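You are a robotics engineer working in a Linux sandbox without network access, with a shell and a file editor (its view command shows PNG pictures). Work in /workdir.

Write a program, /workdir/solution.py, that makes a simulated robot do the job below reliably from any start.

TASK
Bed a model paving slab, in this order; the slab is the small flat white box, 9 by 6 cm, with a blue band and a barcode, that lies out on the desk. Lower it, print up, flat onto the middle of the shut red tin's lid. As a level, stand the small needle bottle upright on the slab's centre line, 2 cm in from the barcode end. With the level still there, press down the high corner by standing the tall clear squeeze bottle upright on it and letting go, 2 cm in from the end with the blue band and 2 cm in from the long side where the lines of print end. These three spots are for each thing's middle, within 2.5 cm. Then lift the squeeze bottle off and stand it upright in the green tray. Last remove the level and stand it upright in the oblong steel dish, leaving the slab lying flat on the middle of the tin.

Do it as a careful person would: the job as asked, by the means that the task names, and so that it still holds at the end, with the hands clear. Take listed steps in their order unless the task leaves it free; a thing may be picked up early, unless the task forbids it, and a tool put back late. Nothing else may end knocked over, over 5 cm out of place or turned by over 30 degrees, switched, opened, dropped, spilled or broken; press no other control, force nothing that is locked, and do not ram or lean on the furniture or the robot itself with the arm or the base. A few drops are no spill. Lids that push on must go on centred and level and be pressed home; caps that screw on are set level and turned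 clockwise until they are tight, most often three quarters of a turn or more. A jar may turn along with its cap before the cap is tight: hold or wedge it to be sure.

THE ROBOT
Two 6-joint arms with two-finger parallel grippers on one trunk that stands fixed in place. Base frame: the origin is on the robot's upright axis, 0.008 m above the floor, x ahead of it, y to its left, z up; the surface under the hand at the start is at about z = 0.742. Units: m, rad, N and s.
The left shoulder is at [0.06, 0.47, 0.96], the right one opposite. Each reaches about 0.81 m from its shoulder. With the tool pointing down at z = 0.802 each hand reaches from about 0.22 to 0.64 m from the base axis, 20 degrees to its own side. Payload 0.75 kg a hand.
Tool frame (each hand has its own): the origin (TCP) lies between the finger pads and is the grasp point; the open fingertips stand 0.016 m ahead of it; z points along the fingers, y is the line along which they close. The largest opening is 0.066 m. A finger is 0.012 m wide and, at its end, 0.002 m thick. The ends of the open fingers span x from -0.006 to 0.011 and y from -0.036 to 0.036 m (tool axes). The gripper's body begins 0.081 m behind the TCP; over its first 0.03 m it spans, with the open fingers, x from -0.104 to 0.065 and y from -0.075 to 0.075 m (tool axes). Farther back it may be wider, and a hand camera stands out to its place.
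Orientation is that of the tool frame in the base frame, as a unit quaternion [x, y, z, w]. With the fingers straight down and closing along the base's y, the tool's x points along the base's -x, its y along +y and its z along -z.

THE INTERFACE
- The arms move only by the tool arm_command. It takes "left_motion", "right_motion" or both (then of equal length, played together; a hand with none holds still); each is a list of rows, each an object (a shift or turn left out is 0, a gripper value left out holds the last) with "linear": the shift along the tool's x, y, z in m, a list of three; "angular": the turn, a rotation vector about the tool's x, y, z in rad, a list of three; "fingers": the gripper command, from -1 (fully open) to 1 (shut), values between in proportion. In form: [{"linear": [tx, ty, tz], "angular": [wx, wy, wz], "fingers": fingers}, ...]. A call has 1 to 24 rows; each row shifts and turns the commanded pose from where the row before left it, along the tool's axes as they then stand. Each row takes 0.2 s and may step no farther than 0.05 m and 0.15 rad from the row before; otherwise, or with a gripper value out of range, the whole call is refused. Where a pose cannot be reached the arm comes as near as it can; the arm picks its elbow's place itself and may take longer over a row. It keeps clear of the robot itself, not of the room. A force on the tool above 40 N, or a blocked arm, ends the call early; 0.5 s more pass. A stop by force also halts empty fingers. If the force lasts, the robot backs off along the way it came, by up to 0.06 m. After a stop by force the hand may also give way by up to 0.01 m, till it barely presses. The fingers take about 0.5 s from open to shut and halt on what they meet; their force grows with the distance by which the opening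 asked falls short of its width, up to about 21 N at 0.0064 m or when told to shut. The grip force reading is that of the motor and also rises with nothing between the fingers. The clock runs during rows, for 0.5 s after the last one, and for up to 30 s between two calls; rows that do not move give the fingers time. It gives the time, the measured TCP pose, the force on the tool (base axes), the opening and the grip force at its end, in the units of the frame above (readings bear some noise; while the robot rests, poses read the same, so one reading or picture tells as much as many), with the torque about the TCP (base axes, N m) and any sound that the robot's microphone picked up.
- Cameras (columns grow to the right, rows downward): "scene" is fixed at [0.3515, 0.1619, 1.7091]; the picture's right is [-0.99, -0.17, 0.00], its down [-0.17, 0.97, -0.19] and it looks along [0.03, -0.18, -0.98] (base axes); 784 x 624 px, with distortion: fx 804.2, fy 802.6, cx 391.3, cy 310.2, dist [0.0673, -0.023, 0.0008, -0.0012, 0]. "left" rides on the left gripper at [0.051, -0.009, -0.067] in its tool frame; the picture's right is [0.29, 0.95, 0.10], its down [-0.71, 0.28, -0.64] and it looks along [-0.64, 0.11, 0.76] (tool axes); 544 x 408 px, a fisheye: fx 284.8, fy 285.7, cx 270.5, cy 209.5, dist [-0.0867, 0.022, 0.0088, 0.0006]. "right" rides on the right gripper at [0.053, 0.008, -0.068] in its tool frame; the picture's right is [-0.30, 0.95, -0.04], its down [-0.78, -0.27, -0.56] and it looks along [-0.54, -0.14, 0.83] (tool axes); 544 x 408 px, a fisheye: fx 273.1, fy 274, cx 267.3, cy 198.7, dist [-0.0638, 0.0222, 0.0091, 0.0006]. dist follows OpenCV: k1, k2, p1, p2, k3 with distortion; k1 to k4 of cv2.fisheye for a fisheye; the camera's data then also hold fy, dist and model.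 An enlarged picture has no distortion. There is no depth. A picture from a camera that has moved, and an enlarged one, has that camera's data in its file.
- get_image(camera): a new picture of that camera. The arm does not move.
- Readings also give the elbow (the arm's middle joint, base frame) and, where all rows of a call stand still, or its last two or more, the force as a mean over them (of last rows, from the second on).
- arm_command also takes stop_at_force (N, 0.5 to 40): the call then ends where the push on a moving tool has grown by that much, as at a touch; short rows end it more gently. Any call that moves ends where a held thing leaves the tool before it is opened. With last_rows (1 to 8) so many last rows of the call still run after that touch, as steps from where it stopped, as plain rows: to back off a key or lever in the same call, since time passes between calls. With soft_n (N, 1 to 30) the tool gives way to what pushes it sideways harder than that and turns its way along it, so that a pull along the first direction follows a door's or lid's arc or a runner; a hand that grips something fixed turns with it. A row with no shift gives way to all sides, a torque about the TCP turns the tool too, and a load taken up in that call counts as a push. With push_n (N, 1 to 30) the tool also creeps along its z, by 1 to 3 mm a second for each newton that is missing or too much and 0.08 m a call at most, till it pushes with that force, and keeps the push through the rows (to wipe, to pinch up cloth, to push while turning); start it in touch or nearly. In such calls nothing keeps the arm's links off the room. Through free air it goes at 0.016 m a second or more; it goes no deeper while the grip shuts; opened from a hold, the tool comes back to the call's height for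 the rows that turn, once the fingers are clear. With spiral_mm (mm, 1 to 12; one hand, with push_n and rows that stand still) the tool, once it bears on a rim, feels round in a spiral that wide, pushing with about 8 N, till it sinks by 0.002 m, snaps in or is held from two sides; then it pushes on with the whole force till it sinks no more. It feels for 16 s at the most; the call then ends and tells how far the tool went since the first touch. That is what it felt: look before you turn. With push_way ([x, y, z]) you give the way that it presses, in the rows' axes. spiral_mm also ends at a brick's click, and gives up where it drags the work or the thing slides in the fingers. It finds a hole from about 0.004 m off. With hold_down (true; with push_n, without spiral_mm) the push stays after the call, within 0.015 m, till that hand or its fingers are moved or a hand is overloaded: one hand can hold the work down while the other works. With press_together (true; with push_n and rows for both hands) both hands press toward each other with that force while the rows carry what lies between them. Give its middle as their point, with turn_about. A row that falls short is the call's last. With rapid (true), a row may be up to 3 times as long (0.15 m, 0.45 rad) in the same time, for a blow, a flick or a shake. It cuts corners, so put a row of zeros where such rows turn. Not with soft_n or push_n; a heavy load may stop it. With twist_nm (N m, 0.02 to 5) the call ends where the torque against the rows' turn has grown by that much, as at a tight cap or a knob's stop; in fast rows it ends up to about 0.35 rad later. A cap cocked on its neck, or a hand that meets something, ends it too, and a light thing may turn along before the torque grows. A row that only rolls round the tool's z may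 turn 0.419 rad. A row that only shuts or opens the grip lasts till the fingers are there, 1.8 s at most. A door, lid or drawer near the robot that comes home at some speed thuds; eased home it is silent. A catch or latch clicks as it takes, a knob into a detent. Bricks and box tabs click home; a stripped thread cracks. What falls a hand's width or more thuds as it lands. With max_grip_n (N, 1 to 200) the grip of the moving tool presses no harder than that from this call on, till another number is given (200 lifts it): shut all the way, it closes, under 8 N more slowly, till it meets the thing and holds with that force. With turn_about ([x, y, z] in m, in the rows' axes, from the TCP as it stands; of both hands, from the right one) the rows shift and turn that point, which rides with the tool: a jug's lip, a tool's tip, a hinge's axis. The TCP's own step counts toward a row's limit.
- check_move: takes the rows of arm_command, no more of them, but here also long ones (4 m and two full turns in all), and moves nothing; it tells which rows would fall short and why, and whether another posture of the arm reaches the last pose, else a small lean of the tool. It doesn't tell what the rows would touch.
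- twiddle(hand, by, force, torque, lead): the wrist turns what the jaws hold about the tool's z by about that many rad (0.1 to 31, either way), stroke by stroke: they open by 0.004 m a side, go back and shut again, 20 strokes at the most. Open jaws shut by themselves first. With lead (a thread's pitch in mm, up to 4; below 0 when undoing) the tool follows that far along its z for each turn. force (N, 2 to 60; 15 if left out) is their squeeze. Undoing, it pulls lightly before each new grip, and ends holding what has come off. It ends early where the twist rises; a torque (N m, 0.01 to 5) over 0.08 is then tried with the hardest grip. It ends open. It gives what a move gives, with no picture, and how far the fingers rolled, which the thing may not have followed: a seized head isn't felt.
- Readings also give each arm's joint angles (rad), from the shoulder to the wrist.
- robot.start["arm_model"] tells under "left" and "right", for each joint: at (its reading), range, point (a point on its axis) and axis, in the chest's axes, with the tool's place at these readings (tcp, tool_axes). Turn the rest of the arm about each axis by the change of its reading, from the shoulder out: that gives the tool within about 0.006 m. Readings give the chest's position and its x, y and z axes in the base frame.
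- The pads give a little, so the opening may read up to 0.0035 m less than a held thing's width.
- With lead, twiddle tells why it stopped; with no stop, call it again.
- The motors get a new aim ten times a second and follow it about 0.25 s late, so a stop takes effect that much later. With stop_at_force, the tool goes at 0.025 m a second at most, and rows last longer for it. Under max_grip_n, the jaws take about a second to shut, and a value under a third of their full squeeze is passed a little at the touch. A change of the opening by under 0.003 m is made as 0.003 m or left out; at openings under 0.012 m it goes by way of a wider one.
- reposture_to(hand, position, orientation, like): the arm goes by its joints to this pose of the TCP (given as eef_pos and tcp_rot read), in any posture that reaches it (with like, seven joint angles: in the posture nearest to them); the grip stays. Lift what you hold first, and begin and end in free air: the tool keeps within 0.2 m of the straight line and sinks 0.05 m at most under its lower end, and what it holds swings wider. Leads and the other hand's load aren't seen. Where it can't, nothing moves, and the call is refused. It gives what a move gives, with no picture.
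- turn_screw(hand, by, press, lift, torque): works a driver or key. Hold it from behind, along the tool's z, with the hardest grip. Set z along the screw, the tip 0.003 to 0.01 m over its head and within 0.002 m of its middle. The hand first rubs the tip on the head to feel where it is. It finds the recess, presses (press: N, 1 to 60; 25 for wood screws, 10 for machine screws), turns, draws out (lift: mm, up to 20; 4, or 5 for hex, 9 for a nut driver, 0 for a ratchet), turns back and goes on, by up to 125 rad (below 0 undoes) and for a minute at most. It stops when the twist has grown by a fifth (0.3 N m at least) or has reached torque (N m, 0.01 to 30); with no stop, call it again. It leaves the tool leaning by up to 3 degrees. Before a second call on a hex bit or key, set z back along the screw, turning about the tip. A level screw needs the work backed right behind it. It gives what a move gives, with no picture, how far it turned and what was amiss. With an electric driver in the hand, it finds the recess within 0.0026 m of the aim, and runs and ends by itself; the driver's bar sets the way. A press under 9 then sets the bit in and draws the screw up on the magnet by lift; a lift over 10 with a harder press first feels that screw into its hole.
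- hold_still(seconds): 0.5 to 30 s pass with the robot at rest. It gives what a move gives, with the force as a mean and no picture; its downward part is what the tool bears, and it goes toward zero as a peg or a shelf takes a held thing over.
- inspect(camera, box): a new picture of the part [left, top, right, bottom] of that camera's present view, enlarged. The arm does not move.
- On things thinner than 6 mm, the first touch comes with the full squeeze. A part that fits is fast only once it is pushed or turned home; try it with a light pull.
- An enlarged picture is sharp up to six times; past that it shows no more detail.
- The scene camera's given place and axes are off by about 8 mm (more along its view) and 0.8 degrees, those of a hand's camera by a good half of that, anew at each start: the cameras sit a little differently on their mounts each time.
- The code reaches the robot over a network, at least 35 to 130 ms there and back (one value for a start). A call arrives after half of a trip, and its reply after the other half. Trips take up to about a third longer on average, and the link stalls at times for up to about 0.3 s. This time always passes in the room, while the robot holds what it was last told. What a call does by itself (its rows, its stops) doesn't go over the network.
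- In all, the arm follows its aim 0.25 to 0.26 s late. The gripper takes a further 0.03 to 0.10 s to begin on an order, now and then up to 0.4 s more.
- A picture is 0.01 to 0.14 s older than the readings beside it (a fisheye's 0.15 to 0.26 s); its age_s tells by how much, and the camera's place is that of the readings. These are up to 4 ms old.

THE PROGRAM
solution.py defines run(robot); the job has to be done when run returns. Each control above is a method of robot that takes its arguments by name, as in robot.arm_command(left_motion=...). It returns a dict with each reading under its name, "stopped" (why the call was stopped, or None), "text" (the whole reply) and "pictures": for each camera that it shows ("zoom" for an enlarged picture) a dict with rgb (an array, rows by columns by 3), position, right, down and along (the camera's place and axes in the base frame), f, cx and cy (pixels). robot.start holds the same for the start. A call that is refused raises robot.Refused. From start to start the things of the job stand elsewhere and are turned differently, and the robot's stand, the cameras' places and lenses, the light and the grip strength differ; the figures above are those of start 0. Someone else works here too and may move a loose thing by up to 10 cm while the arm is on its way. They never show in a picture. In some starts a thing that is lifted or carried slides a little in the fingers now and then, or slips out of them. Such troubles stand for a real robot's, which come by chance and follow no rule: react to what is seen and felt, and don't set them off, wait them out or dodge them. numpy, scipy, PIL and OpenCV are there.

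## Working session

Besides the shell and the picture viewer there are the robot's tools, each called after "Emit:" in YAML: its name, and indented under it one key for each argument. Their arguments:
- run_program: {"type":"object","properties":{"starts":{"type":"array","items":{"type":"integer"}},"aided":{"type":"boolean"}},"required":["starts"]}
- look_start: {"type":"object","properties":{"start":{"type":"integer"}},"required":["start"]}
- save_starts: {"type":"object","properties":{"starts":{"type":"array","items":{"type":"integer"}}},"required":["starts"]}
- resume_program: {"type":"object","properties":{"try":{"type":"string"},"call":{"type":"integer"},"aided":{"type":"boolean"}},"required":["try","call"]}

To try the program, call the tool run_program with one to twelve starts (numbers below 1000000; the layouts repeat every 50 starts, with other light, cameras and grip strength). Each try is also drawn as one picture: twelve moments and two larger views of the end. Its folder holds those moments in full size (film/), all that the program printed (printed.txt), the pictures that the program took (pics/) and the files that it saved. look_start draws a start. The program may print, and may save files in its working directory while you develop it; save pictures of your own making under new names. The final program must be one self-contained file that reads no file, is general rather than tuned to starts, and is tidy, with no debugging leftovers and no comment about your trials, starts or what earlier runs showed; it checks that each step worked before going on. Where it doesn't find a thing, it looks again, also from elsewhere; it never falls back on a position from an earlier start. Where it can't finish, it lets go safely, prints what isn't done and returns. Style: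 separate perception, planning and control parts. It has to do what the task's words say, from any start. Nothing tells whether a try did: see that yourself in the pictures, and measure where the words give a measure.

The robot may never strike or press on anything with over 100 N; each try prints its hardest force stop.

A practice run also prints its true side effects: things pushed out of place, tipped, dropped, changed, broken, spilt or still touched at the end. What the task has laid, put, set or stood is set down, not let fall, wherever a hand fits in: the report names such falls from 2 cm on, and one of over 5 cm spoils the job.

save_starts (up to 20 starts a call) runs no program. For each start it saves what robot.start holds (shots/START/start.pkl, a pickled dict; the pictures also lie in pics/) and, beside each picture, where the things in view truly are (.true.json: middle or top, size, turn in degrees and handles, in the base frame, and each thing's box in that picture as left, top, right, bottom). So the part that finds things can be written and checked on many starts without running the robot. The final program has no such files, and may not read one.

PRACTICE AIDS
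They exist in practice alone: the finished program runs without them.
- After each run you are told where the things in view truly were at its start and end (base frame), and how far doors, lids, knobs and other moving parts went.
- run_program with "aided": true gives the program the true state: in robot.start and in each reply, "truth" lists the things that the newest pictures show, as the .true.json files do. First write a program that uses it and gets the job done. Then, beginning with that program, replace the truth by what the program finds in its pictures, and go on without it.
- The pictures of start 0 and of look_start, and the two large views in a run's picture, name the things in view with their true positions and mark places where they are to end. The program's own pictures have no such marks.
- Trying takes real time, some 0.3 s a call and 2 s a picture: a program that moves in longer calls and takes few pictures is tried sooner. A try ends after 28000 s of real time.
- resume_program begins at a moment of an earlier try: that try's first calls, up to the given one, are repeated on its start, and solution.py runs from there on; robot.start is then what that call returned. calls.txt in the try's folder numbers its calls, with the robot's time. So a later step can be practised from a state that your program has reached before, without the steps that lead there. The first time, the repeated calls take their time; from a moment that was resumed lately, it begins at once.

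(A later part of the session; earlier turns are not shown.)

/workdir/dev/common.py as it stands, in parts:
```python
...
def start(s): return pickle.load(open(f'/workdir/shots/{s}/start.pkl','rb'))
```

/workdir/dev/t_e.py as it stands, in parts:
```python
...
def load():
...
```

```bash
cd /workdir && cat src/6_job.py
```

```text
# =============================================================================
# The job
# =============================================================================

LEVEL_SPOT, PRESS_SPOT = (0.0, -0.025), (0.010, 0.025)  # on the slab: +y is the blue end, +x where the lines end

Step = namedtuple('Step', 'thing support spot leeway')
STEPS = (Step(SLAB, TIN, (0, 0), 0), Step(LEVEL, SLAB, LEVEL_SPOT, 0), Step(PRESS, SLAB, PRESS_SPOT, 0),
         Step(PRESS, TRAY, (0, 0), 0.03), Step(LEVEL, DISH, (0, 0), 0))
TOLERANCE = 0.017
ROUNDS, REPEATS = 35, 4  # the job is given up after so many looks, or when one trouble has come so often
SETBACKS = (Trouble, ValueError, cv2.error)  # a fit that breaks down on an odd picture counts as a trouble too


def aside(thing):
    """The step that sets a thing down anywhere on the bare desk."""
    return Step(thing, None, None, None)


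class Job:
    """Takes the steps in their order, and looks after each whether it holds."""

    def __init__(self, robot):
        chest = np.array(robot.start['chest position'])
        self.world = World({hand: Linkage(robot.start['arm_model'][hand], chest) for hand in ('left', 'right')})
        self.arms = {hand: Arm(robot, hand, self.world) for hand in self.world.linkages}
        self.eyes = Eyes(robot, self.world, self.arms)
        self.left, self.pressed, self.shunned = list(STEPS), False, []

    def planner(self):
        return Planner(self.world, self.arms, self.shunned)

    def target(self, step):
        return self.world.place(step.support) @ shift(*step.spot, step.support.floor)

    def places_for(self, step, hand):
        """The places that do for a step, each with its cost."""
        if step.support is None:
            return [(0, place) for place in self.planner().free_places(step.thing, [hand])]
        offsets = grid([-0.5, 0, 0.5], [-1, 0, 1]) if step.leeway else np.zeros((1, 2))
        return [(norm(offset), self.target(step) @ shift(*step.leeway * offset)) for offset in offsets]

    def holds(self, step):
        place = self.world.place(step.thing)
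        off = (place - self.target(step))[:3, 3]
        return stands(place) and abs(off[2]) < 0.003 and norm(off) < TOLERANCE + step.leeway

    def stands_on(self, bottle, box):
        return box.beside(carry(inv(self.world.place(box)), self.world.place(bottle)[:3, 3])) < 0

    def steps_left(self):
        """The steps that are still to do; where an earlier one has come undone, it is taken again."""
        bedded, levelled, pressing, press_away, level_away = map(self.holds, STEPS)
        self.pressed = bedded and levelled and pressing or self.pressed and (levelled or press_away)
        if self.pressed:
            return [step for step in (*STEPS[3:], STEPS[0]) if not self.holds(step)]
        if bedded and levelled:
            return list(STEPS[2:])
        in_the_way = [aside(bottle) for bottle in ((PRESS,) if bedded else (PRESS, LEVEL))
                      if self.stands_on(bottle, SLAB) or self.stands_on(bottle, TIN)]
        return in_the_way + list(STEPS[int(bedded):])

    def park(self, but=None):
        for arm in self.arms.values():
            if arm is not but:
                arm.park()

    def survey(self):
        """Find all things: with the scene camera, with it again, and then with the hands' cameras."""
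        self.park()
        missing = self.eyes.survey(THINGS)
        for shape in missing and self.eyes.survey(missing):
            self.look_around(shape)

    def look_around(self, shape):
        """Search the desk with the hands' cameras, first where the thing was last known to be."""
        for spot in self.planner().tour(self.world.part(shape)[:2]):
            arm = self.arms[self.planner().nearest_hand(spot)]
            self.park(but=arm)
            if arm.hand not in self.world.trusted:
                self.calibrate(arm)
            arm.travel(self.planner().route(arm, self.planner().lookout(arm.hand, spot)))
            if self.eyes.search_below(arm, shape):
                self.world.desk.leave_out(self.world.places())
                return
        raise Trouble(f'the {shape.name} is nowhere to be seen')

    def calibrate(self, arm):
        """Look at the flat things from two sides, which tells how far this arm's readings are off."""
        spots = [place[:3, 3] for shape, place in self.world.places().items() if shape in (TIN, SLAB, DISH)]
        seen = []
        for side in (-0.7, 0.7, 0) if spots else ():
            spot = np.mean(sorted(spots, key=arm.linkage.reach)[:2 if side else 1], axis=0)
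            arm.travel(self.planner().route(arm, self.planner().lookout(arm.hand, spot, side)))
            seen += self.eyes.first_look(arm)
            if side > 0 and len(seen) > 2:
                break
        if seen:
            self.world.trusted.add(arm.hand)

    def confirm(self, arm, shape, expected):
        """Look whether a thing is still about where it is expected."""
        if shape not in self.eyes.look(arm, shape):
            raise Trouble(f"the hand's camera doesn't show the {shape.name}")
        if differ(expected, self.world.place(shape)):
            raise Trouble(f'the {shape.name} has moved')

    def approach(self, arm, shape, plan):
        """Bring the fingers to just above their place at a thing, watching it; gives the tool's pose there."""
        world, expected = self.world, self.world.place(shape)
        arm.travel(self.planner().route(arm, expected @ plan.grip @ shift(z=-HOVER)))
        self.confirm(arm, shape, expected)
        arm.set_fingers(plan.opening)
        for back in (0.06, 0.022):
            arm.reach(world.place(shape) @ plan.grip @ shift(z=-back))
            self.confirm(arm, shape, expected)
        return world.place(shape) @ plan.grip

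    def drag(self, arm, plan):
        """Rest the fingertips on the slab and slide it along the desk."""
        start, end = (shift(z=-0.009) @ tool for tool in (self.approach(arm, SLAB, plan), plan.place @ plan.grip))
        arm.follow([arm.line(start), arm.line(end, start)], 0.004)
        self.world.put(SLAB, plan.place)
        self.withdraw(arm, SLAB)

    def pick(self, arm, shape, plan):
        """Grip a thing and lift it."""
        tool = self.approach(arm, shape, plan)
        above = tool @ shift(z=-0.018)
        arm.follow([arm.line(above), arm.line(tool, above)], 0.005)
        if np.abs(arm.miss(tool)).max() > 0.0075:
            raise Trouble(f"the fingers don't get down beside the {shape.name}")
        arm.relax()
        arm.set_fingers(0)
        if not -0.008 < arm.opening - shape.width < 0.003:
            raise Trouble(f'the fingers missed the {shape.name}')
        slip = arm.miss(tool)
        arm.load, arm.held = shape, inv(plan.grip @ shift(slip[0], 0, slip[2]))
        self.world.lose(shape)
        arm.travel([arm.line(shift(z=0.025) @ arm.tool)], 0.008)

    def sight_support(self, arm, support):
        """Look for the support past the load: from right above, or else from where it shows best."""
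        if support in self.eyes.look(arm, support):
            return
        vantages = [pose(0.09 * side + 0.025 * UP) @ arm.tool for side in circle(8)]
        vantages = [tool for tool in vantages if arm.linkage.allows(self.world.angles(arm.hand, tool))]
        for tool in sorted(vantages, key=lambda each: -self.eyes.would_show(arm, support, each))[:3]:
            arm.travel(self.planner().route(arm, tool)[:2], 0.025)
            if support in self.eyes.look(arm, support):
                return
        raise Trouble(f"the hand's camera doesn't show the {support.name}")

    def bring(self, arm, step, place):
        """Carry the load over its place, following the support if that has moved; gives the place."""
        world = self.world
        for _ in range(3):
            self.hover(arm, place)
            if step.support is None:
                self.eyes.look(arm)
                return place
            before = world.place(step.support)
            self.sight_support(arm, step.support)
            if not differ(before, world.place(step.support)):
                return shift(*(world.place(step.support) @ inv(before) @ place - place)[:3, 3]) @ place
            place = self.delivery(arm, step)
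        raise Trouble(f'the {step.support.name} keeps moving')

    def hover(self, arm, place):
        """Carry the load to a little above a place, unless it is there."""
        tool = shift(z=0.035) @ place @ inv(arm.held)
        if differ(arm.tool, tool):
            arm.travel(self.planner().route(arm, tool), 0.025)

    def delivery(self, arm, step):
        plan = self.planner().delivery(arm, self.places_for(step, arm.hand))
        if plan is NO_PLAN:
            raise Trouble(f'no way to set the {step.thing.name} down')
        return plan.place

    def lower(self, arm, place):
        """Lower the load onto a place until it is seen to rest there, level."""
        for _ in range(3):
            arm.reach(shift(z=0.01) @ place @ inv(arm.held), pace=0.008)
            arm.feel_down(place @ inv(arm.held))
            self.eyes.look(arm)
            off = inv(place) @ arm.tool @ arm.held
            if np.abs(off[:3, 3]).max() < 0.008 and off[2, 2] > np.cos(0.1):
                return
        raise Trouble(f"the {arm.load.name} doesn't come to rest")

    def put(self, arm, step, place):
        """Carry the load to a place, set it down there and let go."""
        world, shape = self.world, arm.load
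        place = self.bring(arm, step, place)
        self.hover(arm, place)
        self.lower(arm, place)
        world.put(shape, upright(arm.tool @ arm.held, place[2, 3]), [0.002, 0.002, 0.03])
        arm.load = None
        arm.set_fingers(OPENINGS[shape], 3)
        self.withdraw(arm, shape)

    def withdraw(self, arm, shape):
        """Draw the fingers back from a thing, look how it is left, and lift the hand."""
        arm.travel([arm.line(arm.tool @ shift(z=-HOVER))], 0.012)
        self.eyes.look(arm, shape)
        self.rise(arm)

    def rise(self, arm):
        arm.travel([arm.line(shift(z=max(0, 0.24 - arm.tool[2, 3])) @ arm.tool)], 0.02)
        if arm.opening < FULL_OPENING - 0.001:
            arm.set_fingers(FULL_OPENING)

    def take(self, step):
        """Take a step, or the first part of it where that needs another hand or grip."""
        planner, start = self.planner(), self.world.place(step.thing)
        plan = planner.drag() if step.thing is SLAB and start[2, 3] < 0.001 else NO_PLAN
        if plan is NO_PLAN:
            plan = planner.transfer(step.thing, self.places_for(step, planner.nearest_hand(start[:3, 3])))
        if plan is NO_PLAN:
            raise Trouble(f'no way to move the {step.thing.name} to its place')
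        arm = self.arms[plan.hand]
        self.park(but=arm)
        if plan.hand not in self.world.trusted:
            self.calibrate(arm)
            return
        self.shunned.append((plan.hand, start @ plan.grip))
        if plan.opening == DRAG_OPENING:
            self.drag(arm, plan)
        else:
            self.pick(arm, step.thing, plan)
            self.shunned[-1] = plan.hand, plan.place @ plan.grip
            self.put(arm, step if plan.place[2, 3] > 0 else aside(step.thing), plan.place)
        self.shunned.pop()

    def free_hands(self):
        """After a trouble, set down what is still held and draw the hands back."""
        for arm in self.arms.values():
            if arm.load:
                arm.set_fingers(0)
                if arm.opening > arm.load.width - 0.008:
                    self.put(arm, aside(arm.load), self.delivery(arm, aside(arm.load)))
                else:
                    self.world.put(arm.load, upright(arm.tool @ arm.held, 0))
                    self.world.lose(arm.load)
                arm.load = None
            if arm.opening < FULL_OPENING - 0.001:
                arm.set_fingers(max(arm.opening + 0.025, OPENINGS[LEVEL]), 3)
            if not arm.parked:
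                if arm.tool[2, 3] < 0.15:
                    arm.travel([arm.line(arm.tool @ shift(z=-0.08))], 0.012)
                self.rise(arm)

    def give_up(self):
        """Free the hands, draw the arms back and tell what isn't done."""
        for _ in range(3):
            try:
                self.free_hands()
                self.park()
                break
            except SETBACKS as trouble:
                print(f'Trouble: {trouble}.')
        for step in self.left:
            if step.support:
                print(f'Not done: the {step.thing.name} is still to go to the {step.support.name}.')

    def work(self):
        troubles, troubled = Counter(), False
        for _ in range(ROUNDS):
            try:
                if troubled:
                    self.free_hands()
                troubled = False
                self.survey()
                self.left = self.steps_left()
                if not self.left:
                    print('Done.')
                    return
                self.take(self.left[0])
            except SETBACKS as trouble:
                print(f'Trouble: {trouble}.')
                troubles[str(trouble)] += 1
                troubled = True
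                if troubles[str(trouble)] == REPEATS:
                    break
        self.give_up()


def run(robot):
    Job(robot).work()
```

```bash
cd /workdir && cat runs/017_start31/trace.txt | cut -c1-220 | head -40; cat runs/017_start31/calls.txt | cut -c1-300 | head; cat runs/017_start31/printed.txt; cat dev/tail.py
```

```text
  1    4.8     go l err [1.2, 0.2, 0.4] q [9, -2, 1, -4, 2, 9] z 238.8
  2    6.0 STOPPED stopped in row 3 (right hand): the force on the tool passed its limit at 40 N (the readings are from after the stop); the commanded pose is now the measured one
  2    6.0 TROUBLE the right arm stopped (stopped in row 3 (right hand): the force on the tool passed its limit at 40 N (the readings are from after the stop); the commanded pose is now the measured one)
  2    6.0 FREE_HANDS 
  3    7.3 STOPPED stopped in row 4 (right hand): the force on the tool passed its limit at 40 N (the readings are from after the stop); the commanded pose is now the measured one
  3    7.3 TROUBLE the right arm stopped (stopped in row 4 (right hand): the force on the tool passed its limit at 40 N (the readings are from after the stop); the commanded pose is now the measured one)
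  3    7.3 FREE_HANDS 
  4    8.4 STOPPED stopped in row 3 (right hand): the force on the tool passed its limit at 40 N (the readings are from after the stop); the commanded pose is now the measured one
  4    8.4 TROUBLE the right arm stopped (stopped in row 3 (right hand): the force on the tool passed its limit at 40 N (the readings are from after the stop); the commanded pose is now the measured one)
  4    8.4 FREE_HANDS 
  5    9.7 STOPPED stopped in row 4 (right hand): the force on the tool passed its limit at 40 N (the readings are from after the stop); the commanded pose is now the measured one
  5    9.7 TROUBLE the right arm stopped (stopped in row 4 (right hand): the force on the tool passed its limit at 40 N (the readings are from after the stop); the commanded pose is now the measured one)
  5    9.7 FREE_HANDS 
  7   16.2     go r err [1.8, -0.9, -1.2] q [4, -11, 12, -12, -11, 8] z 237.2
  7   16.2 JOINTS [0, 0, 0, 0, 0, 0] [0, 0, 0, 0, 0, 0]
1 4.8 s arm_command
2 6.0 s arm_command
3 7.3 s arm_command
4 8.4 s arm_command
5 9.7 s arm_command
6 13.0 s arm_command
7 16.2 s arm_command
Trouble: the right arm stopped (stopped in row 3 (right hand): the force on the tool passed its limit at 40 N (the readings are from after the stop); the commanded pose is now the measured one).
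Trouble: the right arm stopped (stopped in row 4 (right hand): the force on the tool passed its limit at 40 N (the readings are from after the stop); the commanded pose is now the measured one).
Trouble: the right arm stopped (stopped in row 3 (right hand): the force on the tool passed its limit at 40 N (the readings are from after the stop); the commanded pose is now the measured one).
Trouble: the right arm stopped (stopped in row 4 (right hand): the force on the tool passed its limit at 40 N (the readings are from after the stop); the commanded pose is now the measured one).
Not done: the slab is still to go to the red tin.
Not done: the needle bottle is still to go to the slab.
Not done: the squeeze bottle is still to go to the slab.
Not done: the squeeze bottle is still to go to the green tray.
Not done: the needle bottle is still to go to the steel dish.
calls 8 clock 16.2 cpu 0


# ---- development logging ----
import pickle, time, traceback, functools
_run = run
_NAME = {SLAB:'boxed charge port',TIN:'red battery tin',DISH:'steel parts dish',TRAY:'green ready tray',PRESS:'nozzle cap',LEVEL:'needle cap'}
_LOG, _TXT, _TRUE, _CLOCK = [], [], {}, [0, 0]
def _say(*a):
    _TXT.append('%3d %6.1f ' % (len(_LOG) - 1, _CLOCK[0]) + ' '.join(str(x) for x in a))
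def _mm(v): return np.round(np.array(v) * 1000, 1).tolist()
def _note(r):
    _CLOCK[0] = r.get('clock', _CLOCK[0])
    for t in r.get('truth') or []:
        if 'centre' in t and t['name'] in _NAME.values():
            old = _TRUE.get(t['name'])
            if old and (norm(np.subtract(old['centre'], t['centre'])) > 0.0015 or abs(old.get('tilt', 0) - t.get('tilt', 0)) > 1):
                _say('      TRUE', t['name'], t['centre'], 'yaw', t.get('yaw'), 'tilt', t.get('tilt'))
            if not old or norm(np.subtract(old['centre'], t['centre'])) > 0.0015 or abs(old.get('tilt', 0) - t.get('tilt', 0)) > 1: _TRUE[t['name']] = t
class _Spy:
    def __init__(s, robot):
        s.robot, s.start, s.Refused = robot, robot.start, robot.Refused
        _LOG.append(('start', {}, s.start)); _note(s.start)
    def __getattr__(s, name):
        def call(**k):
            r = getattr(s.robot, name)(**k); _LOG.append((name, k, r)); _note(r)
            if r.get('stopped'): _say('STOPPED', r['stopped'])
            for l in r.get('text', '').splitlines():
                if 'sound' in l.lower() or 'heard' in l.lower(): _say('SOUND', l)
            return r
        return call
def _wrap(cls, name, after=None, before=None):
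    f = getattr(cls, name, None)
    if f is None: return
    @functools.wraps(f)
    def g(*a, **k):
        if before: before(*a, **k)
        try: r = f(*a, **k)
        except SETBACKS as e:
            if not hasattr(e, 'said'): e.said = 1; _say('TROUBLE', e if isinstance(e, Trouble) else traceback.format_exc())
            raise
        if after: after(r, *a, **k)
        return r
    setattr(cls, name, g)
def _err(w):
    return ' '.join('%s%s' % (s.name[:3], np.int32(np.round(_mm(p[:2, 3] - _TRUE[_NAME[s]]['centre'][:2]))).tolist()) for s, p in w.places().items() if _NAME[s] in _TRUE)
_S, _LO = [0], set()
_wrap(World, 'fuse', lambda r, *a: _S.__setitem__(0, r[0]))
_wrap(World, 'loosened', lambda r, w, sp, sh, *a: _LO.add(sh))
_wrap(World, 'absorb', lambda r, w, v, ss: ss and _say('   see', v.eye, ' '.join('%s%s %.2f/%.2f' % (getattr(e.shape, 'name', 'tip')[:3], '?' if e.shape not in r else '!' if e.shape in _LO else '', e.support, e.visible) for e in ss), 'S=%.0f' % _S[0]), lambda *a: _LO.clear())
_wrap(Eyes, 'adopt', lambda r, e, f, rest: r and _say('  ADOPT', f.shape.name, _mm(e.world.place(f.shape)[:3, 3]), 'yaw %.0f' % np.degrees(heading(e.world.place(f.shape)))))
_H = [0]
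_wrap(Eyes, 'hand_view', lambda r, e, a: a.load and _say('  held', 'NOT SEEN' if a.held is _H[0] else (_mm(carry(a.held, a.load.grip_height * UP) - carry(_H[0], a.load.grip_height * UP)), np.degrees(rotation_vector(a.held @ inv(_H[0]))).round(1).tolist())), lambda e, a: _H.__setitem__(0, a.held))
_wrap(Eyes, 'survey', lambda r, e, *a: _say('survey missing', [s.name for s in r], 'desk %.4f' % e.world.part('desk')[0], _err(e.world)))
_wrap(Arm, 'reach', lambda r, a, goal, *x, **k: _say('  reach miss', _mm(a.miss(goal)), _mm(rotation_vector(inv(goal) @ a.tool)), 'at', _mm(a.tool[:3, 3])))
_wrap(Arm, 'follow', lambda r, a, legs, *x, **k: _say('    go', a.hand[0], 'err', _mm(a.tool[:3, 3] - a.world.tool(a.hand, legs[-1][-1])[:3, 3]), 'q', np.int32(np.round(_mm(a.angles - legs[-1][-1]))).tolist(), 'z %.1f' % (a.tool[2, 3] * 1000)))
_wrap(Arm, 'set_fingers', lambda r, a, *x, **k: _say('  fingers', x, a.opening, _mm(a.tool[:3, 3])))
_wrap(Planner, 'transfer', lambda r, p, sh, *a: _say('PLAN', sh.name, r.hand, 'cost %.1f' % r.cost, r.hand and ('lean %.0f' % np.degrees(np.arccos(-r.grip[2, 2])), _mm(r.grip[:3, 3]), 'from', _mm(p.places[sh][:3, 3]), 'to', _mm(r.place[:3, 3]))))
for _n in ('pick', 'put', 'calibrate', 'take', 'free_hands'):
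    _wrap(Job, _n, None, (lambda n: lambda j, *a, **k: _say(n.upper(), _err(j.world)))(_n))
_wrap(Job, 'work', lambda r, j: _say('JOINTS', *[np.int32(1e3 * j.world.part((h, 'joints'))).tolist() for h in j.arms]))
_V = []
def _keep(r, e, *a):
    _V.append((r, max(i for i, x in enumerate(_LOG) if x[0] in ('get_image', 'inspect')), e.world.places()))
for _n in ('hand_view', 'scene_view', 'enlarged'): _wrap(Eyes, _n, _keep)
def _tag(r, e, *a, **k):
    w = e.world
    for v, j, before in _V:
        arm = e.arms.get(v.eye)
        _LOG[j][1]['dev'] = dict(camera=w.camera(v), places={s.name: p for s, p in {**before, **w.places()}.items()}, reading=v.reading, lens=w.lens(v), opening=arm and arm.opening, load=arm and arm.load and arm.load.name, held=arm and arm.held, desk=w.part('desk')[0])
    _V.clear()
for _n in ('look', 'first_look', 'survey', 'search_below'): _wrap(Eyes, _n, _tag)
def run(robot):
    t = time.process_time()
    try: _run(_Spy(robot))
    except Exception:
        _say(traceback.format_exc()); print(traceback.format_exc()[-400:])
    print('calls', len(_LOG), 'clock', _CLOCK[0], 'cpu %.0f' % (time.process_time() - t))
    open('trace.txt', 'w').write('\n'.join(_TXT) + '\n')
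    if type(robot).__name__ != 'Replay': pickle.dump(_LOG, open('log.pkl', 'wb'))
_wrap(Job, 'lower', lambda r, j, a, p: _say('  lowered off', _mm((inv(p) @ a.tool @ a.held)[:3, 3]), 'tilt %.1f' % np.degrees(np.arccos(min(1, (inv(p) @ a.tool @ a.held)[2, 2])))))
_wrap(Planner, 'drag', lambda r, p: r.hand and _say('PLAN drag', r.hand, 'cost %.1f' % r.cost, 'by', _mm((r.place - p.places[SLAB])[:2, 3])))
```

```bash
cd /workdir && cat src/1_shapes.py
```

```text
"""Bed a model paving slab on the red tin, level it, press it and clear up.

Perception matches the outlines of the things in the pictures and fuses them in
one filter, which also calibrates the cameras and the arms. Planning picks an
arm, a grip and a path that keep clear of everything. Control drives the soft
joints by their readings. The job checks each step before it takes the next.

The world frame is the base frame, raised so that the desk lies at z = 0.
"""
from collections import Counter, namedtuple
from copy import copy

import cv2
import numpy as np
from numpy.linalg import inv, norm
from scipy.spatial.transform import Rotation


# =============================================================================
# Geometry: poses are 4 x 4 matrices
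# =============================================================================

def pose(position=(0, 0, 0), rotation=None):
    matrix = np.eye(4)
    matrix[:3, 3] = position
    if rotation is not None:
        matrix[:3, :3] = rotation
    return matrix


def turn(x=0.0, y=0.0, z=0.0):
    """The pose that only turns, by this rotation vector."""
    return pose(rotation=cv2.Rodrigues(np.array([x, y, z], float))[0])


def shift(x=0.0, y=0.0, z=0.0):
    return pose((x, y, z))


def nudge(change):
    """The pose of a shift and a rotation vector, six numbers in all."""
    return shift(*change[:3]) @ turn(*change[3:])


def spun(place, angle):
    """A pose turned about the upright through its own origin."""
    return pose(place[:3, 3], turn(z=angle)[:3, :3] @ place[:3, :3])


def carry(place, points):
    return np.asarray(points) @ place[:3, :3].T + place[:3, 3]


def rotation_vector(place):
    return Rotation.from_matrix(place[:3, :3]).as_rotvec()


def heading(place):
    """A pose's turn about the upright, as told by its y axis."""
    return np.arctan2(-place[0, 1], place[1, 1])


def upright(place, height):
    """A pose set level at a height."""
    return shift(*place[:2, 3], height) @ turn(z=heading(place))


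def stands(place):
    return place[2, 2] > 0.9


def differ(first, second):
    """Whether two places are too far apart for one plan to suit both."""
    change = inv(first) @ second
    return norm(change[:3, 3]) > 0.015 or norm(rotation_vector(change)) > 0.35


def unit(vectors):
    return vectors / np.maximum(norm(vectors, axis=-1, keepdims=True), 1e-12)


def circle(count):
    angles = np.arange(count) * 2 * np.pi / count
    return np.c_[np.cos(angles), np.sin(angles), np.zeros(count)]


def grid(*axes):
    return np.stack(np.meshgrid(*axes, indexing='ij'), -1).reshape(-1, len(axes))


def disc(radius, step):
    """Points of a square grid within a radius of the origin."""
    line = np.arange(-(radius // step), radius // step + 1) * step
    points = grid(line, line)
    return points[norm(points, axis=1) <= radius]


def on_desk(spots):
    return np.insert(spots, 2, 0.0, axis=-1)


def joined(first, second):
    """Signed distance to a solid from its signed distances along two square directions."""
    outside = np.hypot(np.maximum(first, 0), np.maximum(second, 0))
    return outside + np.minimum(np.maximum(first, second), 0)


UP = np.array([0.0, 0.0, 1.0])


# =============================================================================
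# Shapes: each has its origin in the middle of its foot
# =============================================================================

def outward(points, tangents, sides, eye):
    """Directions that leave an outline squarely, as seen from the eye."""
    normals = unit(np.cross(points - eye, tangents))
    return normals * np.sign(np.sum(normals * sides, axis=1, keepdims=True))


class Box:
    """A flat thing with an oblong rim; its sharp edges are rings at some heights and stripes at some y."""
    contrast, sure = 0.45, 0.7  # how far its colour stands out; the share of its edges that must show

    def __init__(self, name, colour, half, corner, rings, stripes=(), floor=None, sheen=1.0):
        self.name, self.colour = name, colour
        self.half, self.corner, self.rings = np.array(half), corner, rings
        self.width, self.height, self.grip_height = 2 * min(half), max(rings), max(rings) / 2
        self.floor = floor or self.height  # where things stand on or in it
        self.blur = 0.0008 if floor else 0.0003  # either edge of a thin wall may be the one that shows
        self.sheen = sheen  # a side that is seen at a smaller sine than this takes on the desk's colour
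        straight, bent = np.repeat(circle(4).round(), 16, axis=0), np.delete(circle(16), slice(0, 16, 4), axis=0)
        along = np.tile(np.linspace(-1, 1, 16), 4)[:, None] * np.cross(UP, straight)
        bent = bent if corner > 0.004 else bent[:0]
        self.sides = np.r_[straight, bent]
        self.rim = np.r_[straight + along, np.sign(bent)] * [*(self.half - corner), 0] + corner * self.sides
        self.stripes = grid(np.linspace(-0.9, 0.9, 10) * half[0], stripes, [self.height])
        self.body = self.hull = np.r_[self.rim, self.rim + self.height * UP]

    def outline(self, eye):
        """Points and normals where its colour ends; fewer on the near sides, where that is less sure."""
        facing = np.sum(unit(eye - self.rim) * self.sides, axis=1)
        points = self.rim + (facing[:, None] < self.sheen) * self.height * UP
        kept = np.arange(len(points)) % np.where(facing < 0.05, 2, 4) == 1
        return points[kept], outward(points, np.cross(UP, self.sides), self.sides, eye)[kept]

    def edges(self, eye):
        """Points and normals of the sharp edges that show from the eye."""
        facing = np.sum((eye - self.rim) * self.sides, axis=1) > 0
        shown = [facing | (z == self.height) for z in self.rings]
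        points = np.concatenate([self.rim[part] + z * UP for part, z in zip(shown, self.rings)] + [self.stripes])
        sides = np.concatenate([self.sides[part] for part in shown] + [unit(self.stripes * [0, 1, 0])])
        return points, outward(points, np.cross(UP, sides), sides, eye)

    def beside(self, points):
        """Level distance of points from the footprint."""
        over = np.abs(points[..., :2]) - self.half + self.corner
        return joined(over[..., 0], over[..., 1]) - self.corner

    def distance(self, points):
        beside = self.beside(points)
        wall = joined(np.abs(beside), points[..., 2] - self.height)
        return np.minimum(wall, joined(beside, points[..., 2] - self.floor))


class Bottle:
    """A round thing with a profile of (height, radius) in mm; at the creases it shows rings."""
    colour, contrast, sure, blur = 'pale', 0.22, 0.58, 0.0003

    def __init__(self, name, profile, creases, grip_height, tether=()):
        self.levels, self.radii = np.transpose(profile) / 1000
        self.name, self.creases, self.grip_height = name, creases, grip_height
        self.tether = np.reshape(tether, (-1, 3)) / 1000
        self.width, self.height = 2 * self.radii.max(), self.levels[-1]
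        self.body = np.concatenate([circle(12) * radius + z * UP for z, radius in zip(self.levels, self.radii)])
        self.hull = np.r_[self.body, self.tether]
        self.lying = shift(z=self.width / 2) @ turn(y=np.pi / 2)

    def outline(self, eye):
        """Points and normals where its colour ends, without the thin spout."""
        points, normals = self.edges(eye)
        kept = self.misses(points + 0.001 * normals, eye, -0.1) & (points[:, 2] <= self.levels[self.creases[-1]])
        return points[kept][::2], normals[kept][::2]

    def edges(self, eye):
        """Points and normals of the flanks and rings that show from the eye."""
        levels, radii, spacing = self.levels, self.radii, self.height / 60
        flanks = radii[:-1] + np.diff(radii) / np.diff(levels) * (eye[2] - levels[:-1])
        horizons = np.r_[1e3 * eye[2], flanks, 1e3 * (self.height - eye[2])]  # a face shows from beyond its horizon
        away, found = np.hypot(*eye[:2]), []
        for index, (z, radius) in enumerate(zip(levels, radii)):
            sides = circle(int(2 * np.pi * radius / spacing))
            below, above = sides @ eye > horizons[index:index + 2, None]
            sides = sides[(below != above) | (above & (index in self.creases))]
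            found.append([sides * radius + z * UP, np.cross(UP, sides), sides])
            if index and abs(horizons[index]) < away:
                for angle in np.arctan2(eye[1], eye[0]) + np.arccos(horizons[index] / away) * np.array([-1, 1]):
                    side = np.array([np.cos(angle), np.sin(angle), 0])
                    foot, top = (side * radii[end] + levels[end] * UP for end in (index - 1, index))
                    count = int(norm(np.cross(top - foot, unit(eye - top))) / spacing + 0.5)
                    found.append(np.broadcast_arrays(np.linspace(foot, top, 2 * count + 1)[1::2], top - foot, side))
        points, tangents, sides = np.concatenate(found, axis=1)
        normals = outward(points, tangents, sides, eye)
        kept = self.misses(points + 0.0005 * normals, eye, 0.002)
        return points[kept], normals[kept]

    def misses(self, points, eye, start):
        """Whether the lines from the points to the eye pass by the bottle, from start metres on."""
        past = unit(eye - points)[:, None] * np.arange(start, 0.1, 0.002)[:, None]
        x, y, z = np.moveaxis(points[:, None] + past, -1, 0)
        return np.all(np.hypot(x, y) >= np.interp(z, self.levels, self.radii, 0, 0), axis=1)

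    def beside(self, points):
        return norm(points[..., :2], axis=-1) - self.width / 2

    def distance(self, points):
        beside = norm(points[..., None, :2], axis=-1) - np.maximum(self.radii[:-1], self.radii[1:])
        body = joined(beside, np.maximum(self.levels[:-1] - points[..., 2:], points[..., 2:] - self.levels[1:]))
        return np.concatenate([body, norm(points[..., None, :] - self.tether, axis=-1)], -1).min(axis=-1)


SLAB = Box('slab', 'pale', (0.030, 0.045), 0.003, [0, 0.016], stripes=(0.0268, 0.0394))
TIN = Box('red tin', 'red', (0.049, 0.065), 0.0116, [0.038], sheen=0.33)
DISH = Box('steel dish', 'pale', (0.0396, 0.0296), 0.0105, [0.012], floor=0.001)
TRAY = Box('green tray', 'green', (0.0596, 0.0896), 0.009, [0.020], floor=0.0015, sheen=0.33)
LEVEL = Bottle('needle bottle', [(0, 9.1), (1.5, 10.1), (32, 10.1), (38.7, 8.3), (39, 8.2), (52.2, 8.2), (54.5, 3),
                                 (62.8, 1.4), (62.9, 0.6), (77, 0.6)], creases=(4, 5), grip_height=0.025,
               tether=[(-4, 12, 42), (-12, 17.5, 40.5), (-20, 21, 38), (-30, 21.5, 32.5), (-40, 20, 27),
                       (-49, 19, 21.5), (-56, 19, 16)])
PRESS = Bottle('squeeze bottle', [(0, 18), (3, 19), (59, 19), (67, 16.5), (74.9, 8), (75, 10.2), (88.2, 10.2),
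                                  (88.3, 7.7), (94.7, 3.3), (115, 1.3)], creases=(5, 6, 7), grip_height=0.044)
THINGS = (TIN, TRAY, SLAB, DISH, PRESS, LEVEL)

FULL_OPENING = 0.066
FINGERTIPS = np.array([0.0035, 0.0, 0.016])  # midway between the fingers' ends, in the tool frame


class Fingertip:
    """The outline of one open finger's end as the hand's camera sees it, in the tool frame."""
    colour, contrast, blur = 'dark', 0.6, 0.0003

    def __init__(self, side):
        back = np.linspace(0.002, 0.022, 10)[:, None]
        outer, inner, mirror = np.array([0.21, 0.39, -1]), np.array([-0.19, 0, -1]), [1, side, 1]
        self.points = np.r_[[0.0086, 0.036, 0.016] + back * outer,
                            np.linspace([0.0066, 0.0337, 0.016], [0.0006, 0.0337, 0.016], 5),
                            [-0.0014, 0.0337, 0.016] + back * inner] * mirror
        self.tangents = np.repeat([outer, [1, 0, 0], inner], (10, 5, 10), axis=0) * mirror
        self.sides = np.repeat([[0, 1, 0], UP, [-1, 0, 0]], (10, 5, 10), axis=0) * mirror

    def outline(self, eye):
        return self.points, outward(self.points, self.tangents, self.sides, eye)

    edges = outline


def finger_points(side, opening):
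    """Points along the edges of one finger, which widens toward the gripper's body."""
    back, across, out = grid([0, 0.008, 0.016, 0.028, 0.04, 0.055, 0.07, 0.085, 0.097], [-1, 0, 1], [0, 1]).T
    return FINGERTIPS + np.c_[across * (0.005 + 0.23 * back),
                              side * (opening / 2 + out * (0.003 + 0.41 * back)), -back]


BODY_POINTS = np.concatenate([
    grid([-0.03, 0, 0.03], np.linspace(-0.075, 0.075, 9), [-0.081]),  # palm
    grid([-0.04, 0, 0.04], [-0.1, -0.085, 0.085, 0.1], [-0.105]),  # the fingers' rails
    grid([-0.104, -0.085, -0.065, -0.045], [-0.035, -0.012, 0.012, 0.035], [-0.081, -0.13]),  # motor
    circle(8) * 0.045 - 0.15 * UP, circle(8) * 0.045 - 0.2 * UP])  # wrist


def hand_points(lens, opening):
    """Points all over a gripper whose camera has the pose lens, in the tool frame."""
    housing = carry(lens, grid([-0.013, 0, 0.013], [-0.013, 0, 0.013], [-0.024, 0.002]))
    return np.r_[finger_points(1, opening), finger_points(-1, opening), BODY_POINTS, housing]


class Linkage:
    """An arm's geometry, with the angles: swing, upper arm, elbow, forearm roll, wrist, tool roll."""
    LOW = np.array([-2.9, -1.2, 0.55, -2.6, 0.25, -2.9])
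    HIGH = np.array([2.9, 1.35, 2.7, 2.6, 2.12, 2.9])

    def __init__(self, model, chest):
        points = np.array(model['point'])
        self.shoulder = points[1] + chest
        self.upper, self.fore = norm(points[3] - points[1]), norm(points[5] - points[3])
        self.hand = norm(np.array(model['tcp']) - points[5])

    def frames(self, angles):
        """The poses of the elbow, the wrist and the tool."""
        swing, upper, elbow, twist, wrist, roll = angles
        at_elbow = pose(self.shoulder) @ turn(z=swing) @ turn(y=upper) @ shift(z=self.upper)
        at_wrist = at_elbow @ turn(y=elbow) @ shift(z=self.fore)
        return at_elbow, at_wrist, at_wrist @ turn(z=twist) @ turn(y=wrist) @ turn(z=roll) @ shift(z=self.hand)

    def tool(self, angles):
        return self.frames(angles)[2]

    def angles(self, tool):
        x, y, z = tool[:3, 3] - self.hand * tool[:3, 2] - self.shoulder
        bend = (x * x + y * y + z * z - self.upper ** 2 - self.fore ** 2) / (2 * self.upper * self.fore)
        elbow = np.arccos(np.clip(bend, -1, 1))
        swing = np.arctan2(y, x)
        upper = (np.arctan2(np.hypot(x, y), z)
                 - np.arctan2(self.fore * np.sin(elbow), self.upper + self.fore * np.cos(elbow)))
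        rest = turn(y=-upper - elbow) @ turn(z=-swing) @ tool
        return np.array([swing, upper, elbow, np.arctan2(rest[1, 2], rest[0, 2]),
                         np.arccos(np.clip(rest[2, 2], -1, 1)), np.arctan2(rest[2, 1], -rest[2, 0])])

    def reach(self, spots):
        """The level distance of spots from the shoulder."""
        return norm(spots[..., :2] - self.shoulder[:2], axis=-1)

    def allows(self, angles):
        return bool(np.all(angles > self.LOW) and np.all(angles < self.HIGH))
```

```bash
cd /workdir && OMP_NUM_THREADS=1 python - <<'E'
import pickle,sys,numpy as np
sys.path.insert(0,'dev')
np.set_printoptions(precision=3,suppress=True,linewidth=170)
from clean import *
L=pickle.load(open('runs/017_start31/log.pkl','rb'))
for n,k,r in L:
    print(n, r['clock'], np.array(r['right_joint angles']), r['right_eef_pos'], r['right_ft_force'], r['right_wrist_torque'])
    if 'right_motion' in k:
        for row in k['right_motion'][:5]: print('     ', np.array(row.get('linear',[])), np.array(row.get('angular',[])))
print()
for s in range(40):
    st=pickle.load(open(f'shots/{s}/start.pkl','rb'))
    print(s, np.array(st['left_joint angles']), np.array(st['right_joint angles']), np.array(st['left_eef_pos']), np.array(st['right_eef_pos']))
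E
```

```text
start 0.0 [1.014 0.86  0.    0.49  0.002 1.81  1.012] [0.3533, 0.0014, 0.9762] [-1.8, -1.5, -1.1] [0.07, -0.07, -0.03]
arm_command 4.8 [1.014 0.86  0.    0.49  0.    1.812 1.012] [0.3533, 0.0011, 0.9762] [0.7, 2.3, 1.9] [-0.32, 0.09, 0.0]
arm_command 6.0 [ 1.014  0.834  0.     0.525 -0.002  1.796  1.007] [0.3523, -0.001, 0.9809] [-17.5, -29.4, -10.2] [0.33, -0.09, 0.03]
      [ 0.001 -0.001 -0.016] [-0.025 -0.016 -0.003]
      [ 0.002 -0.003 -0.004] [-0.    -0.    -0.018]
      [ 0.004 -0.005 -0.007] [-0.    -0.    -0.035]
      [ 0.006 -0.009 -0.009] [-0.    -0.    -0.053]
      [ 0.01  -0.013 -0.011] [-0.   -0.   -0.07]
arm_command 7.3 [1.014 0.815 0.    0.546 0.    1.777 1.007] [0.3527, -0.0003, 0.9854] [12.7, 19.1, 8.4] [-0.23, 0.25, 0.04]
      [ 0.001 -0.002 -0.025] [-0.039 -0.024  0.   ]
      [-0.  0. -0.] [-0.002 -0.001  0.   ]
      [-0.  0. -0.] [-0.004 -0.003  0.   ]
      [-0.  0. -0.] [-0.006 -0.004  0.   ]
      [-0.  0. -0.] [-0.009 -0.005  0.   ]
arm_command 8.4 [ 1.014  0.794  0.     0.565 -0.002  1.763  1.007] [0.3525, -0.0011, 0.9906] [8.7, 11.9, 7.0] [-0.21, 0.23, 0.05]
      [ 0.001 -0.002 -0.025] [-0.038 -0.024  0.   ]
      [-0.  0. -0.] [-0.002 -0.001  0.   ]
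      [-0.  0. -0.] [-0.004 -0.003  0.   ]
      [-0.  0. -0.] [-0.006 -0.004  0.   ]
      [-0.  0. -0.] [-0.008 -0.005  0.   ]
arm_command 9.7 [ 1.014  0.744  0.     0.611 -0.002  1.747  0.995] [0.3502, -0.0054, 1.0052] [-17.8, -29.1, -11.4] [0.32, -0.08, 0.01]
      [ 0.001 -0.002 -0.025] [-0.038 -0.024 -0.003]
      [ 0.002 -0.003 -0.003] [ 0.     0.    -0.019]
      [ 0.004 -0.006 -0.006] [ 0.001  0.001 -0.037]
      [ 0.007 -0.01  -0.009] [ 0.001  0.001 -0.056]
      [ 0.011 -0.014 -0.01 ] [ 0.002  0.001 -0.074]
arm_command 13.0 [ 1.019 -0.192  0.     1.883  0.002  1.424  0.225] [0.2193, -0.2109, 1.0301] [8.6, 11.1, 4.9] [-0.2, 0.2, 0.01]
      [ 0.001 -0.002 -0.024] [-0.037 -0.024 -0.003]
      [ 0.002 -0.003 -0.003] [ 0.001  0.001 -0.019]
      [ 0.004 -0.006 -0.006] [ 0.001  0.001 -0.037]
      [ 0.007 -0.01  -0.008] [ 0.002  0.002 -0.056]
      [ 0.012 -0.014 -0.009] [ 0.001  0.004 -0.074]
arm_command 16.2 [ 1.904 -0.456  0.     2.257 -0.014  1.33   0.007] [-0.0083, -0.2657, 0.9872] [4.8, -10.8, -6.0] [0.05, -0.08, -0.02]
      [ 0.028 -0.006  0.011] [ 0.001  0.004 -0.074]
      [ 0.029 -0.004  0.013] [ 0.     0.004 -0.074]
      [0.028 0.    0.015] [ 0.002  0.004 -0.081]
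      [-0.     0.029  0.002] [-0.003  0.015 -0.132]
      [ 0.002  0.029 -0.   ] [-0.002 -0.    -0.135]

0 [0.559 0.229 0.    1.494 0.002 1.433 0.559] [0.763 0.349 0.    1.379 0.    1.428 0.761] [0.416 0.247 0.994] [ 0.387 -0.158  0.975]
1 [0.656 0.279 0.    1.499 0.    1.379 0.656] [0.909 0.316 0.    1.353 0.    1.489 0.909] [0.401 0.207 0.971] [ 0.333 -0.118  0.998]
2 [0.874 0.122 0.    1.433 0.    1.602 0.873] [0.764 0.356 0.    1.353 0.002 1.449 0.763] [0.312 0.169 1.056] [ 0.388 -0.155  0.98 ]
3 [0.731 0.225 0.    1.468 0.    1.463 0.73 ] [0.946 0.494 0.    0.986 0.    1.677 0.944] [0.373 0.19  1.003] [ 0.347 -0.072  1.024]
4 [0.93  0.417 0.    1.272 0.    1.466 0.927] [0.688 0.052 0.    1.651 0.    1.449 0.693] [0.342 0.092 0.975] [ 0.346 -0.235  1.016]
5 [0.902 0.286 0.    1.424 0.    1.445 0.901] [ 0.698  0.089  0.     1.585 -0.003  1.482  0.696] [0.33  0.128 0.99 ] [ 0.353 -0.225  1.023]
6 [1.052 0.279 0.    1.222 0.    1.653 1.052] [0.756 0.325 0.    1.408 0.    1.422 0.754] [0.276 0.09  1.053] [ 0.385 -0.165  0.977]
7 [1.063 0.358 0.    1.091 0.    1.707 1.061] [0.691 0.063 0.    1.461 0.    1.63  0.691] [0.282 0.071 1.057] [ 0.349 -0.231  1.07 ]
8 [0.923 0.387 0.    1.26  0.    1.51  0.923] [0.869 0.091 0.    1.405 0.    1.66  0.869] [0.34  0.099 0.993] [ 0.307 -0.177  1.076]
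9 [0.749 0.305 0.    1.443 0.    1.407 0.749] [0.89  0.216 0.    1.367 0.    1.574 0.89 ] [0.382 0.171 0.975] [ 0.324 -0.144  1.037]
10 [0.894 0.236 0.    1.269 0.    1.649 0.892] [0.904 0.288 0.    1.25  0.    1.618 0.902] [0.326 0.139 1.058] [ 0.332 -0.125  1.041]
11 [0.972 0.611 0.    0.883 0.    1.663 0.969] [ 0.677 -0.003  0.     1.656  0.     1.501  0.675] [0.351 0.043 0.995] [ 0.337 -0.248  1.036]
12 [0.291 0.234 0.    1.428 0.002 1.492 0.291] [0.782 0.415 0.    1.278 0.    1.463 0.78 ] [0.466 0.348 1.011] [ 0.394 -0.139  0.974]
13 [-1.246  0.009  0.     1.6   -0.002  1.543 -1.25 ] [1.133 0.721 0.    0.873 0.    1.566 1.131] [0.174 0.811 1.048] [0.288 0.018 0.939]
14 [ 0.721  0.192  0.     1.546 -0.002  1.417  0.719] [ 0.904  0.283  0.     1.339 -0.002  1.532  0.906] [0.367 0.2   0.993] [ 0.331 -0.126  1.017]
15 [0.883 0.176 0.    1.344 0.    1.637 0.881] [0.897 0.25  0.    1.361 0.    1.545 0.895] [0.319 0.155 1.06 ] [ 0.328 -0.135  1.024]
16 [0.908 0.309 0.    1.267 0.002 1.581 0.908] [0.7   0.099 0.    1.494 0.    1.562 0.7  ] [0.333 0.119 1.027] [ 0.356 -0.221  1.046]
17 [0.895 0.248 0.    1.405 0.002 1.503 0.895] [0.881 0.164 0.    1.464 0.    1.529 0.881] [0.327 0.136 1.012] [ 0.317 -0.158  1.03 ]
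18 [0.888 0.204 0.    1.445 0.    1.504 0.885] [ 0.785  0.433  0.     1.274 -0.002  1.445  0.784] [0.322 0.147 1.018] [ 0.396 -0.135  0.967]
19 [0.878 0.143 0.    1.36  0.    1.651 0.876] [0.908 0.309 0.    1.211 0.002 1.634 0.906] [0.315 0.163 1.069] [ 0.334 -0.119  1.044]
20 [ 0.747  0.288  0.     1.401 -0.002  1.468  0.745] [0.888 0.204 0.    1.491 0.002 1.459 0.887] [0.381 0.173 0.996] [ 0.321 -0.148  1.005]
21 [0.497 0.26  0.    1.529 0.    1.365 0.496] [1.063 0.344 0.    1.208 0.    1.604 1.061] [0.434 0.268 0.97 ] [ 0.281 -0.073  1.028]
22 [ 0.283 -0.113  0.     1.862  0.002  1.405  0.279] [1.145 0.792 0.    0.696 0.002 1.672 1.143] [0.366 0.381 1.012] [0.287 0.032 0.953]
23 [0.906 0.293 0.    1.258 0.    1.604 0.902] [0.883 0.173 0.    1.335 0.    1.648 0.881] [0.332 0.123 1.036] [ 0.319 -0.156  1.065]
24 [0.866 0.059 0.    1.449 0.    1.648 0.866] [0.927 0.396 0.    1.264 0.    1.497 0.925] [0.302 0.185 1.075] [ 0.34  -0.097  0.988]
25 [1.042 0.15  0.    1.349 0.    1.656 1.038] [0.902 0.283 0.    1.412 0.    1.461 0.901] [0.262 0.124 1.07 ] [ 0.33  -0.128  0.994]
26 [0.883 0.166 0.    1.396 0.002 1.595 0.88 ] [0.908 0.305 0.    1.335 0.    1.515 0.906] [0.317 0.157 1.049] [ 0.333 -0.121  1.008]
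27 [0.873 0.103 0.    1.457 0.002 1.595 0.871] [0.922 0.379 0.    1.3   0.    1.475 0.922] [0.309 0.173 1.056] [ 0.339 -0.102  0.984]
28 [0.887 0.187 0.    1.388 0.    1.58  0.883] [0.913 0.33  0.    1.318 0.    1.508 0.913] [0.321 0.151 1.043] [ 0.335 -0.114  1.002]
29 [0.59  0.229 0.    1.564 0.002 1.361 0.588] [0.942 0.473 0.    1.192 0.002 1.492 0.941] [0.406 0.238 0.973] [ 0.345 -0.077  0.972]
30 [0.887 0.201 0.    1.487 0.    1.464 0.885] [0.885 0.18  0.    1.461 0.    1.517 0.883] [0.322 0.149 1.008] [ 0.319 -0.154  1.024]
31 [ 0.358 -0.199  0.     1.901  0.     1.454  0.356] [1.014 0.86  0.    0.49  0.002 1.81  1.012] [0.335 0.367 1.027] [0.353 0.001 0.976]
32 [ 0.501  0.356  0.     1.401 -0.002  1.398  0.499] [0.738 0.255 0.    1.449 0.002 1.454 0.738] [0.457 0.253 0.965] [ 0.376 -0.182  0.996]
33 [ 0.003 -0.347  0.     2.194 -0.002  1.304  0.002] [1.168 1.005 0.    0.267 0.    1.876 1.164] [0.301 0.47  0.981] [0.284 0.055 0.959]
34 [0.749 0.298 0.    1.401 0.    1.457 0.747] [ 1.04   0.14   0.     1.321 -0.002  1.693  1.038] [0.382 0.171 0.991] [ 0.261 -0.128  1.082]
35 [1.051 0.257 0.    1.248 0.    1.649 1.051] [0.874 0.113 0.    1.456 0.    1.587 0.873] [0.274 0.096 1.055] [ 0.311 -0.17   1.052]
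36 [0.618 0.134 0.    1.466 0.    1.555 0.618] [0.918 0.354 0.    1.155 0.    1.644 0.916] [0.383 0.24  1.041] [ 0.338 -0.107  1.039]
37 [0.974 0.614 0.    0.908 0.    1.637 0.972] [ 0.515 -0.209  0.     1.951 -0.002  1.408  0.511] [0.351 0.041 0.986] [ 0.312 -0.328  1.015]
38 [0.534 0.065 0.    1.721 0.    1.368 0.532] [0.995 0.74  0.    0.665 0.    1.754 0.991] [0.378 0.282 0.992] [ 0.353 -0.018  0.991]
39 [0.885 0.18  0.    1.37  0.002 1.607 0.883] [1.052 0.26  0.    1.194 0.    1.7   1.051] [0.319 0.154 1.052] [ 0.274 -0.096  1.069]
```

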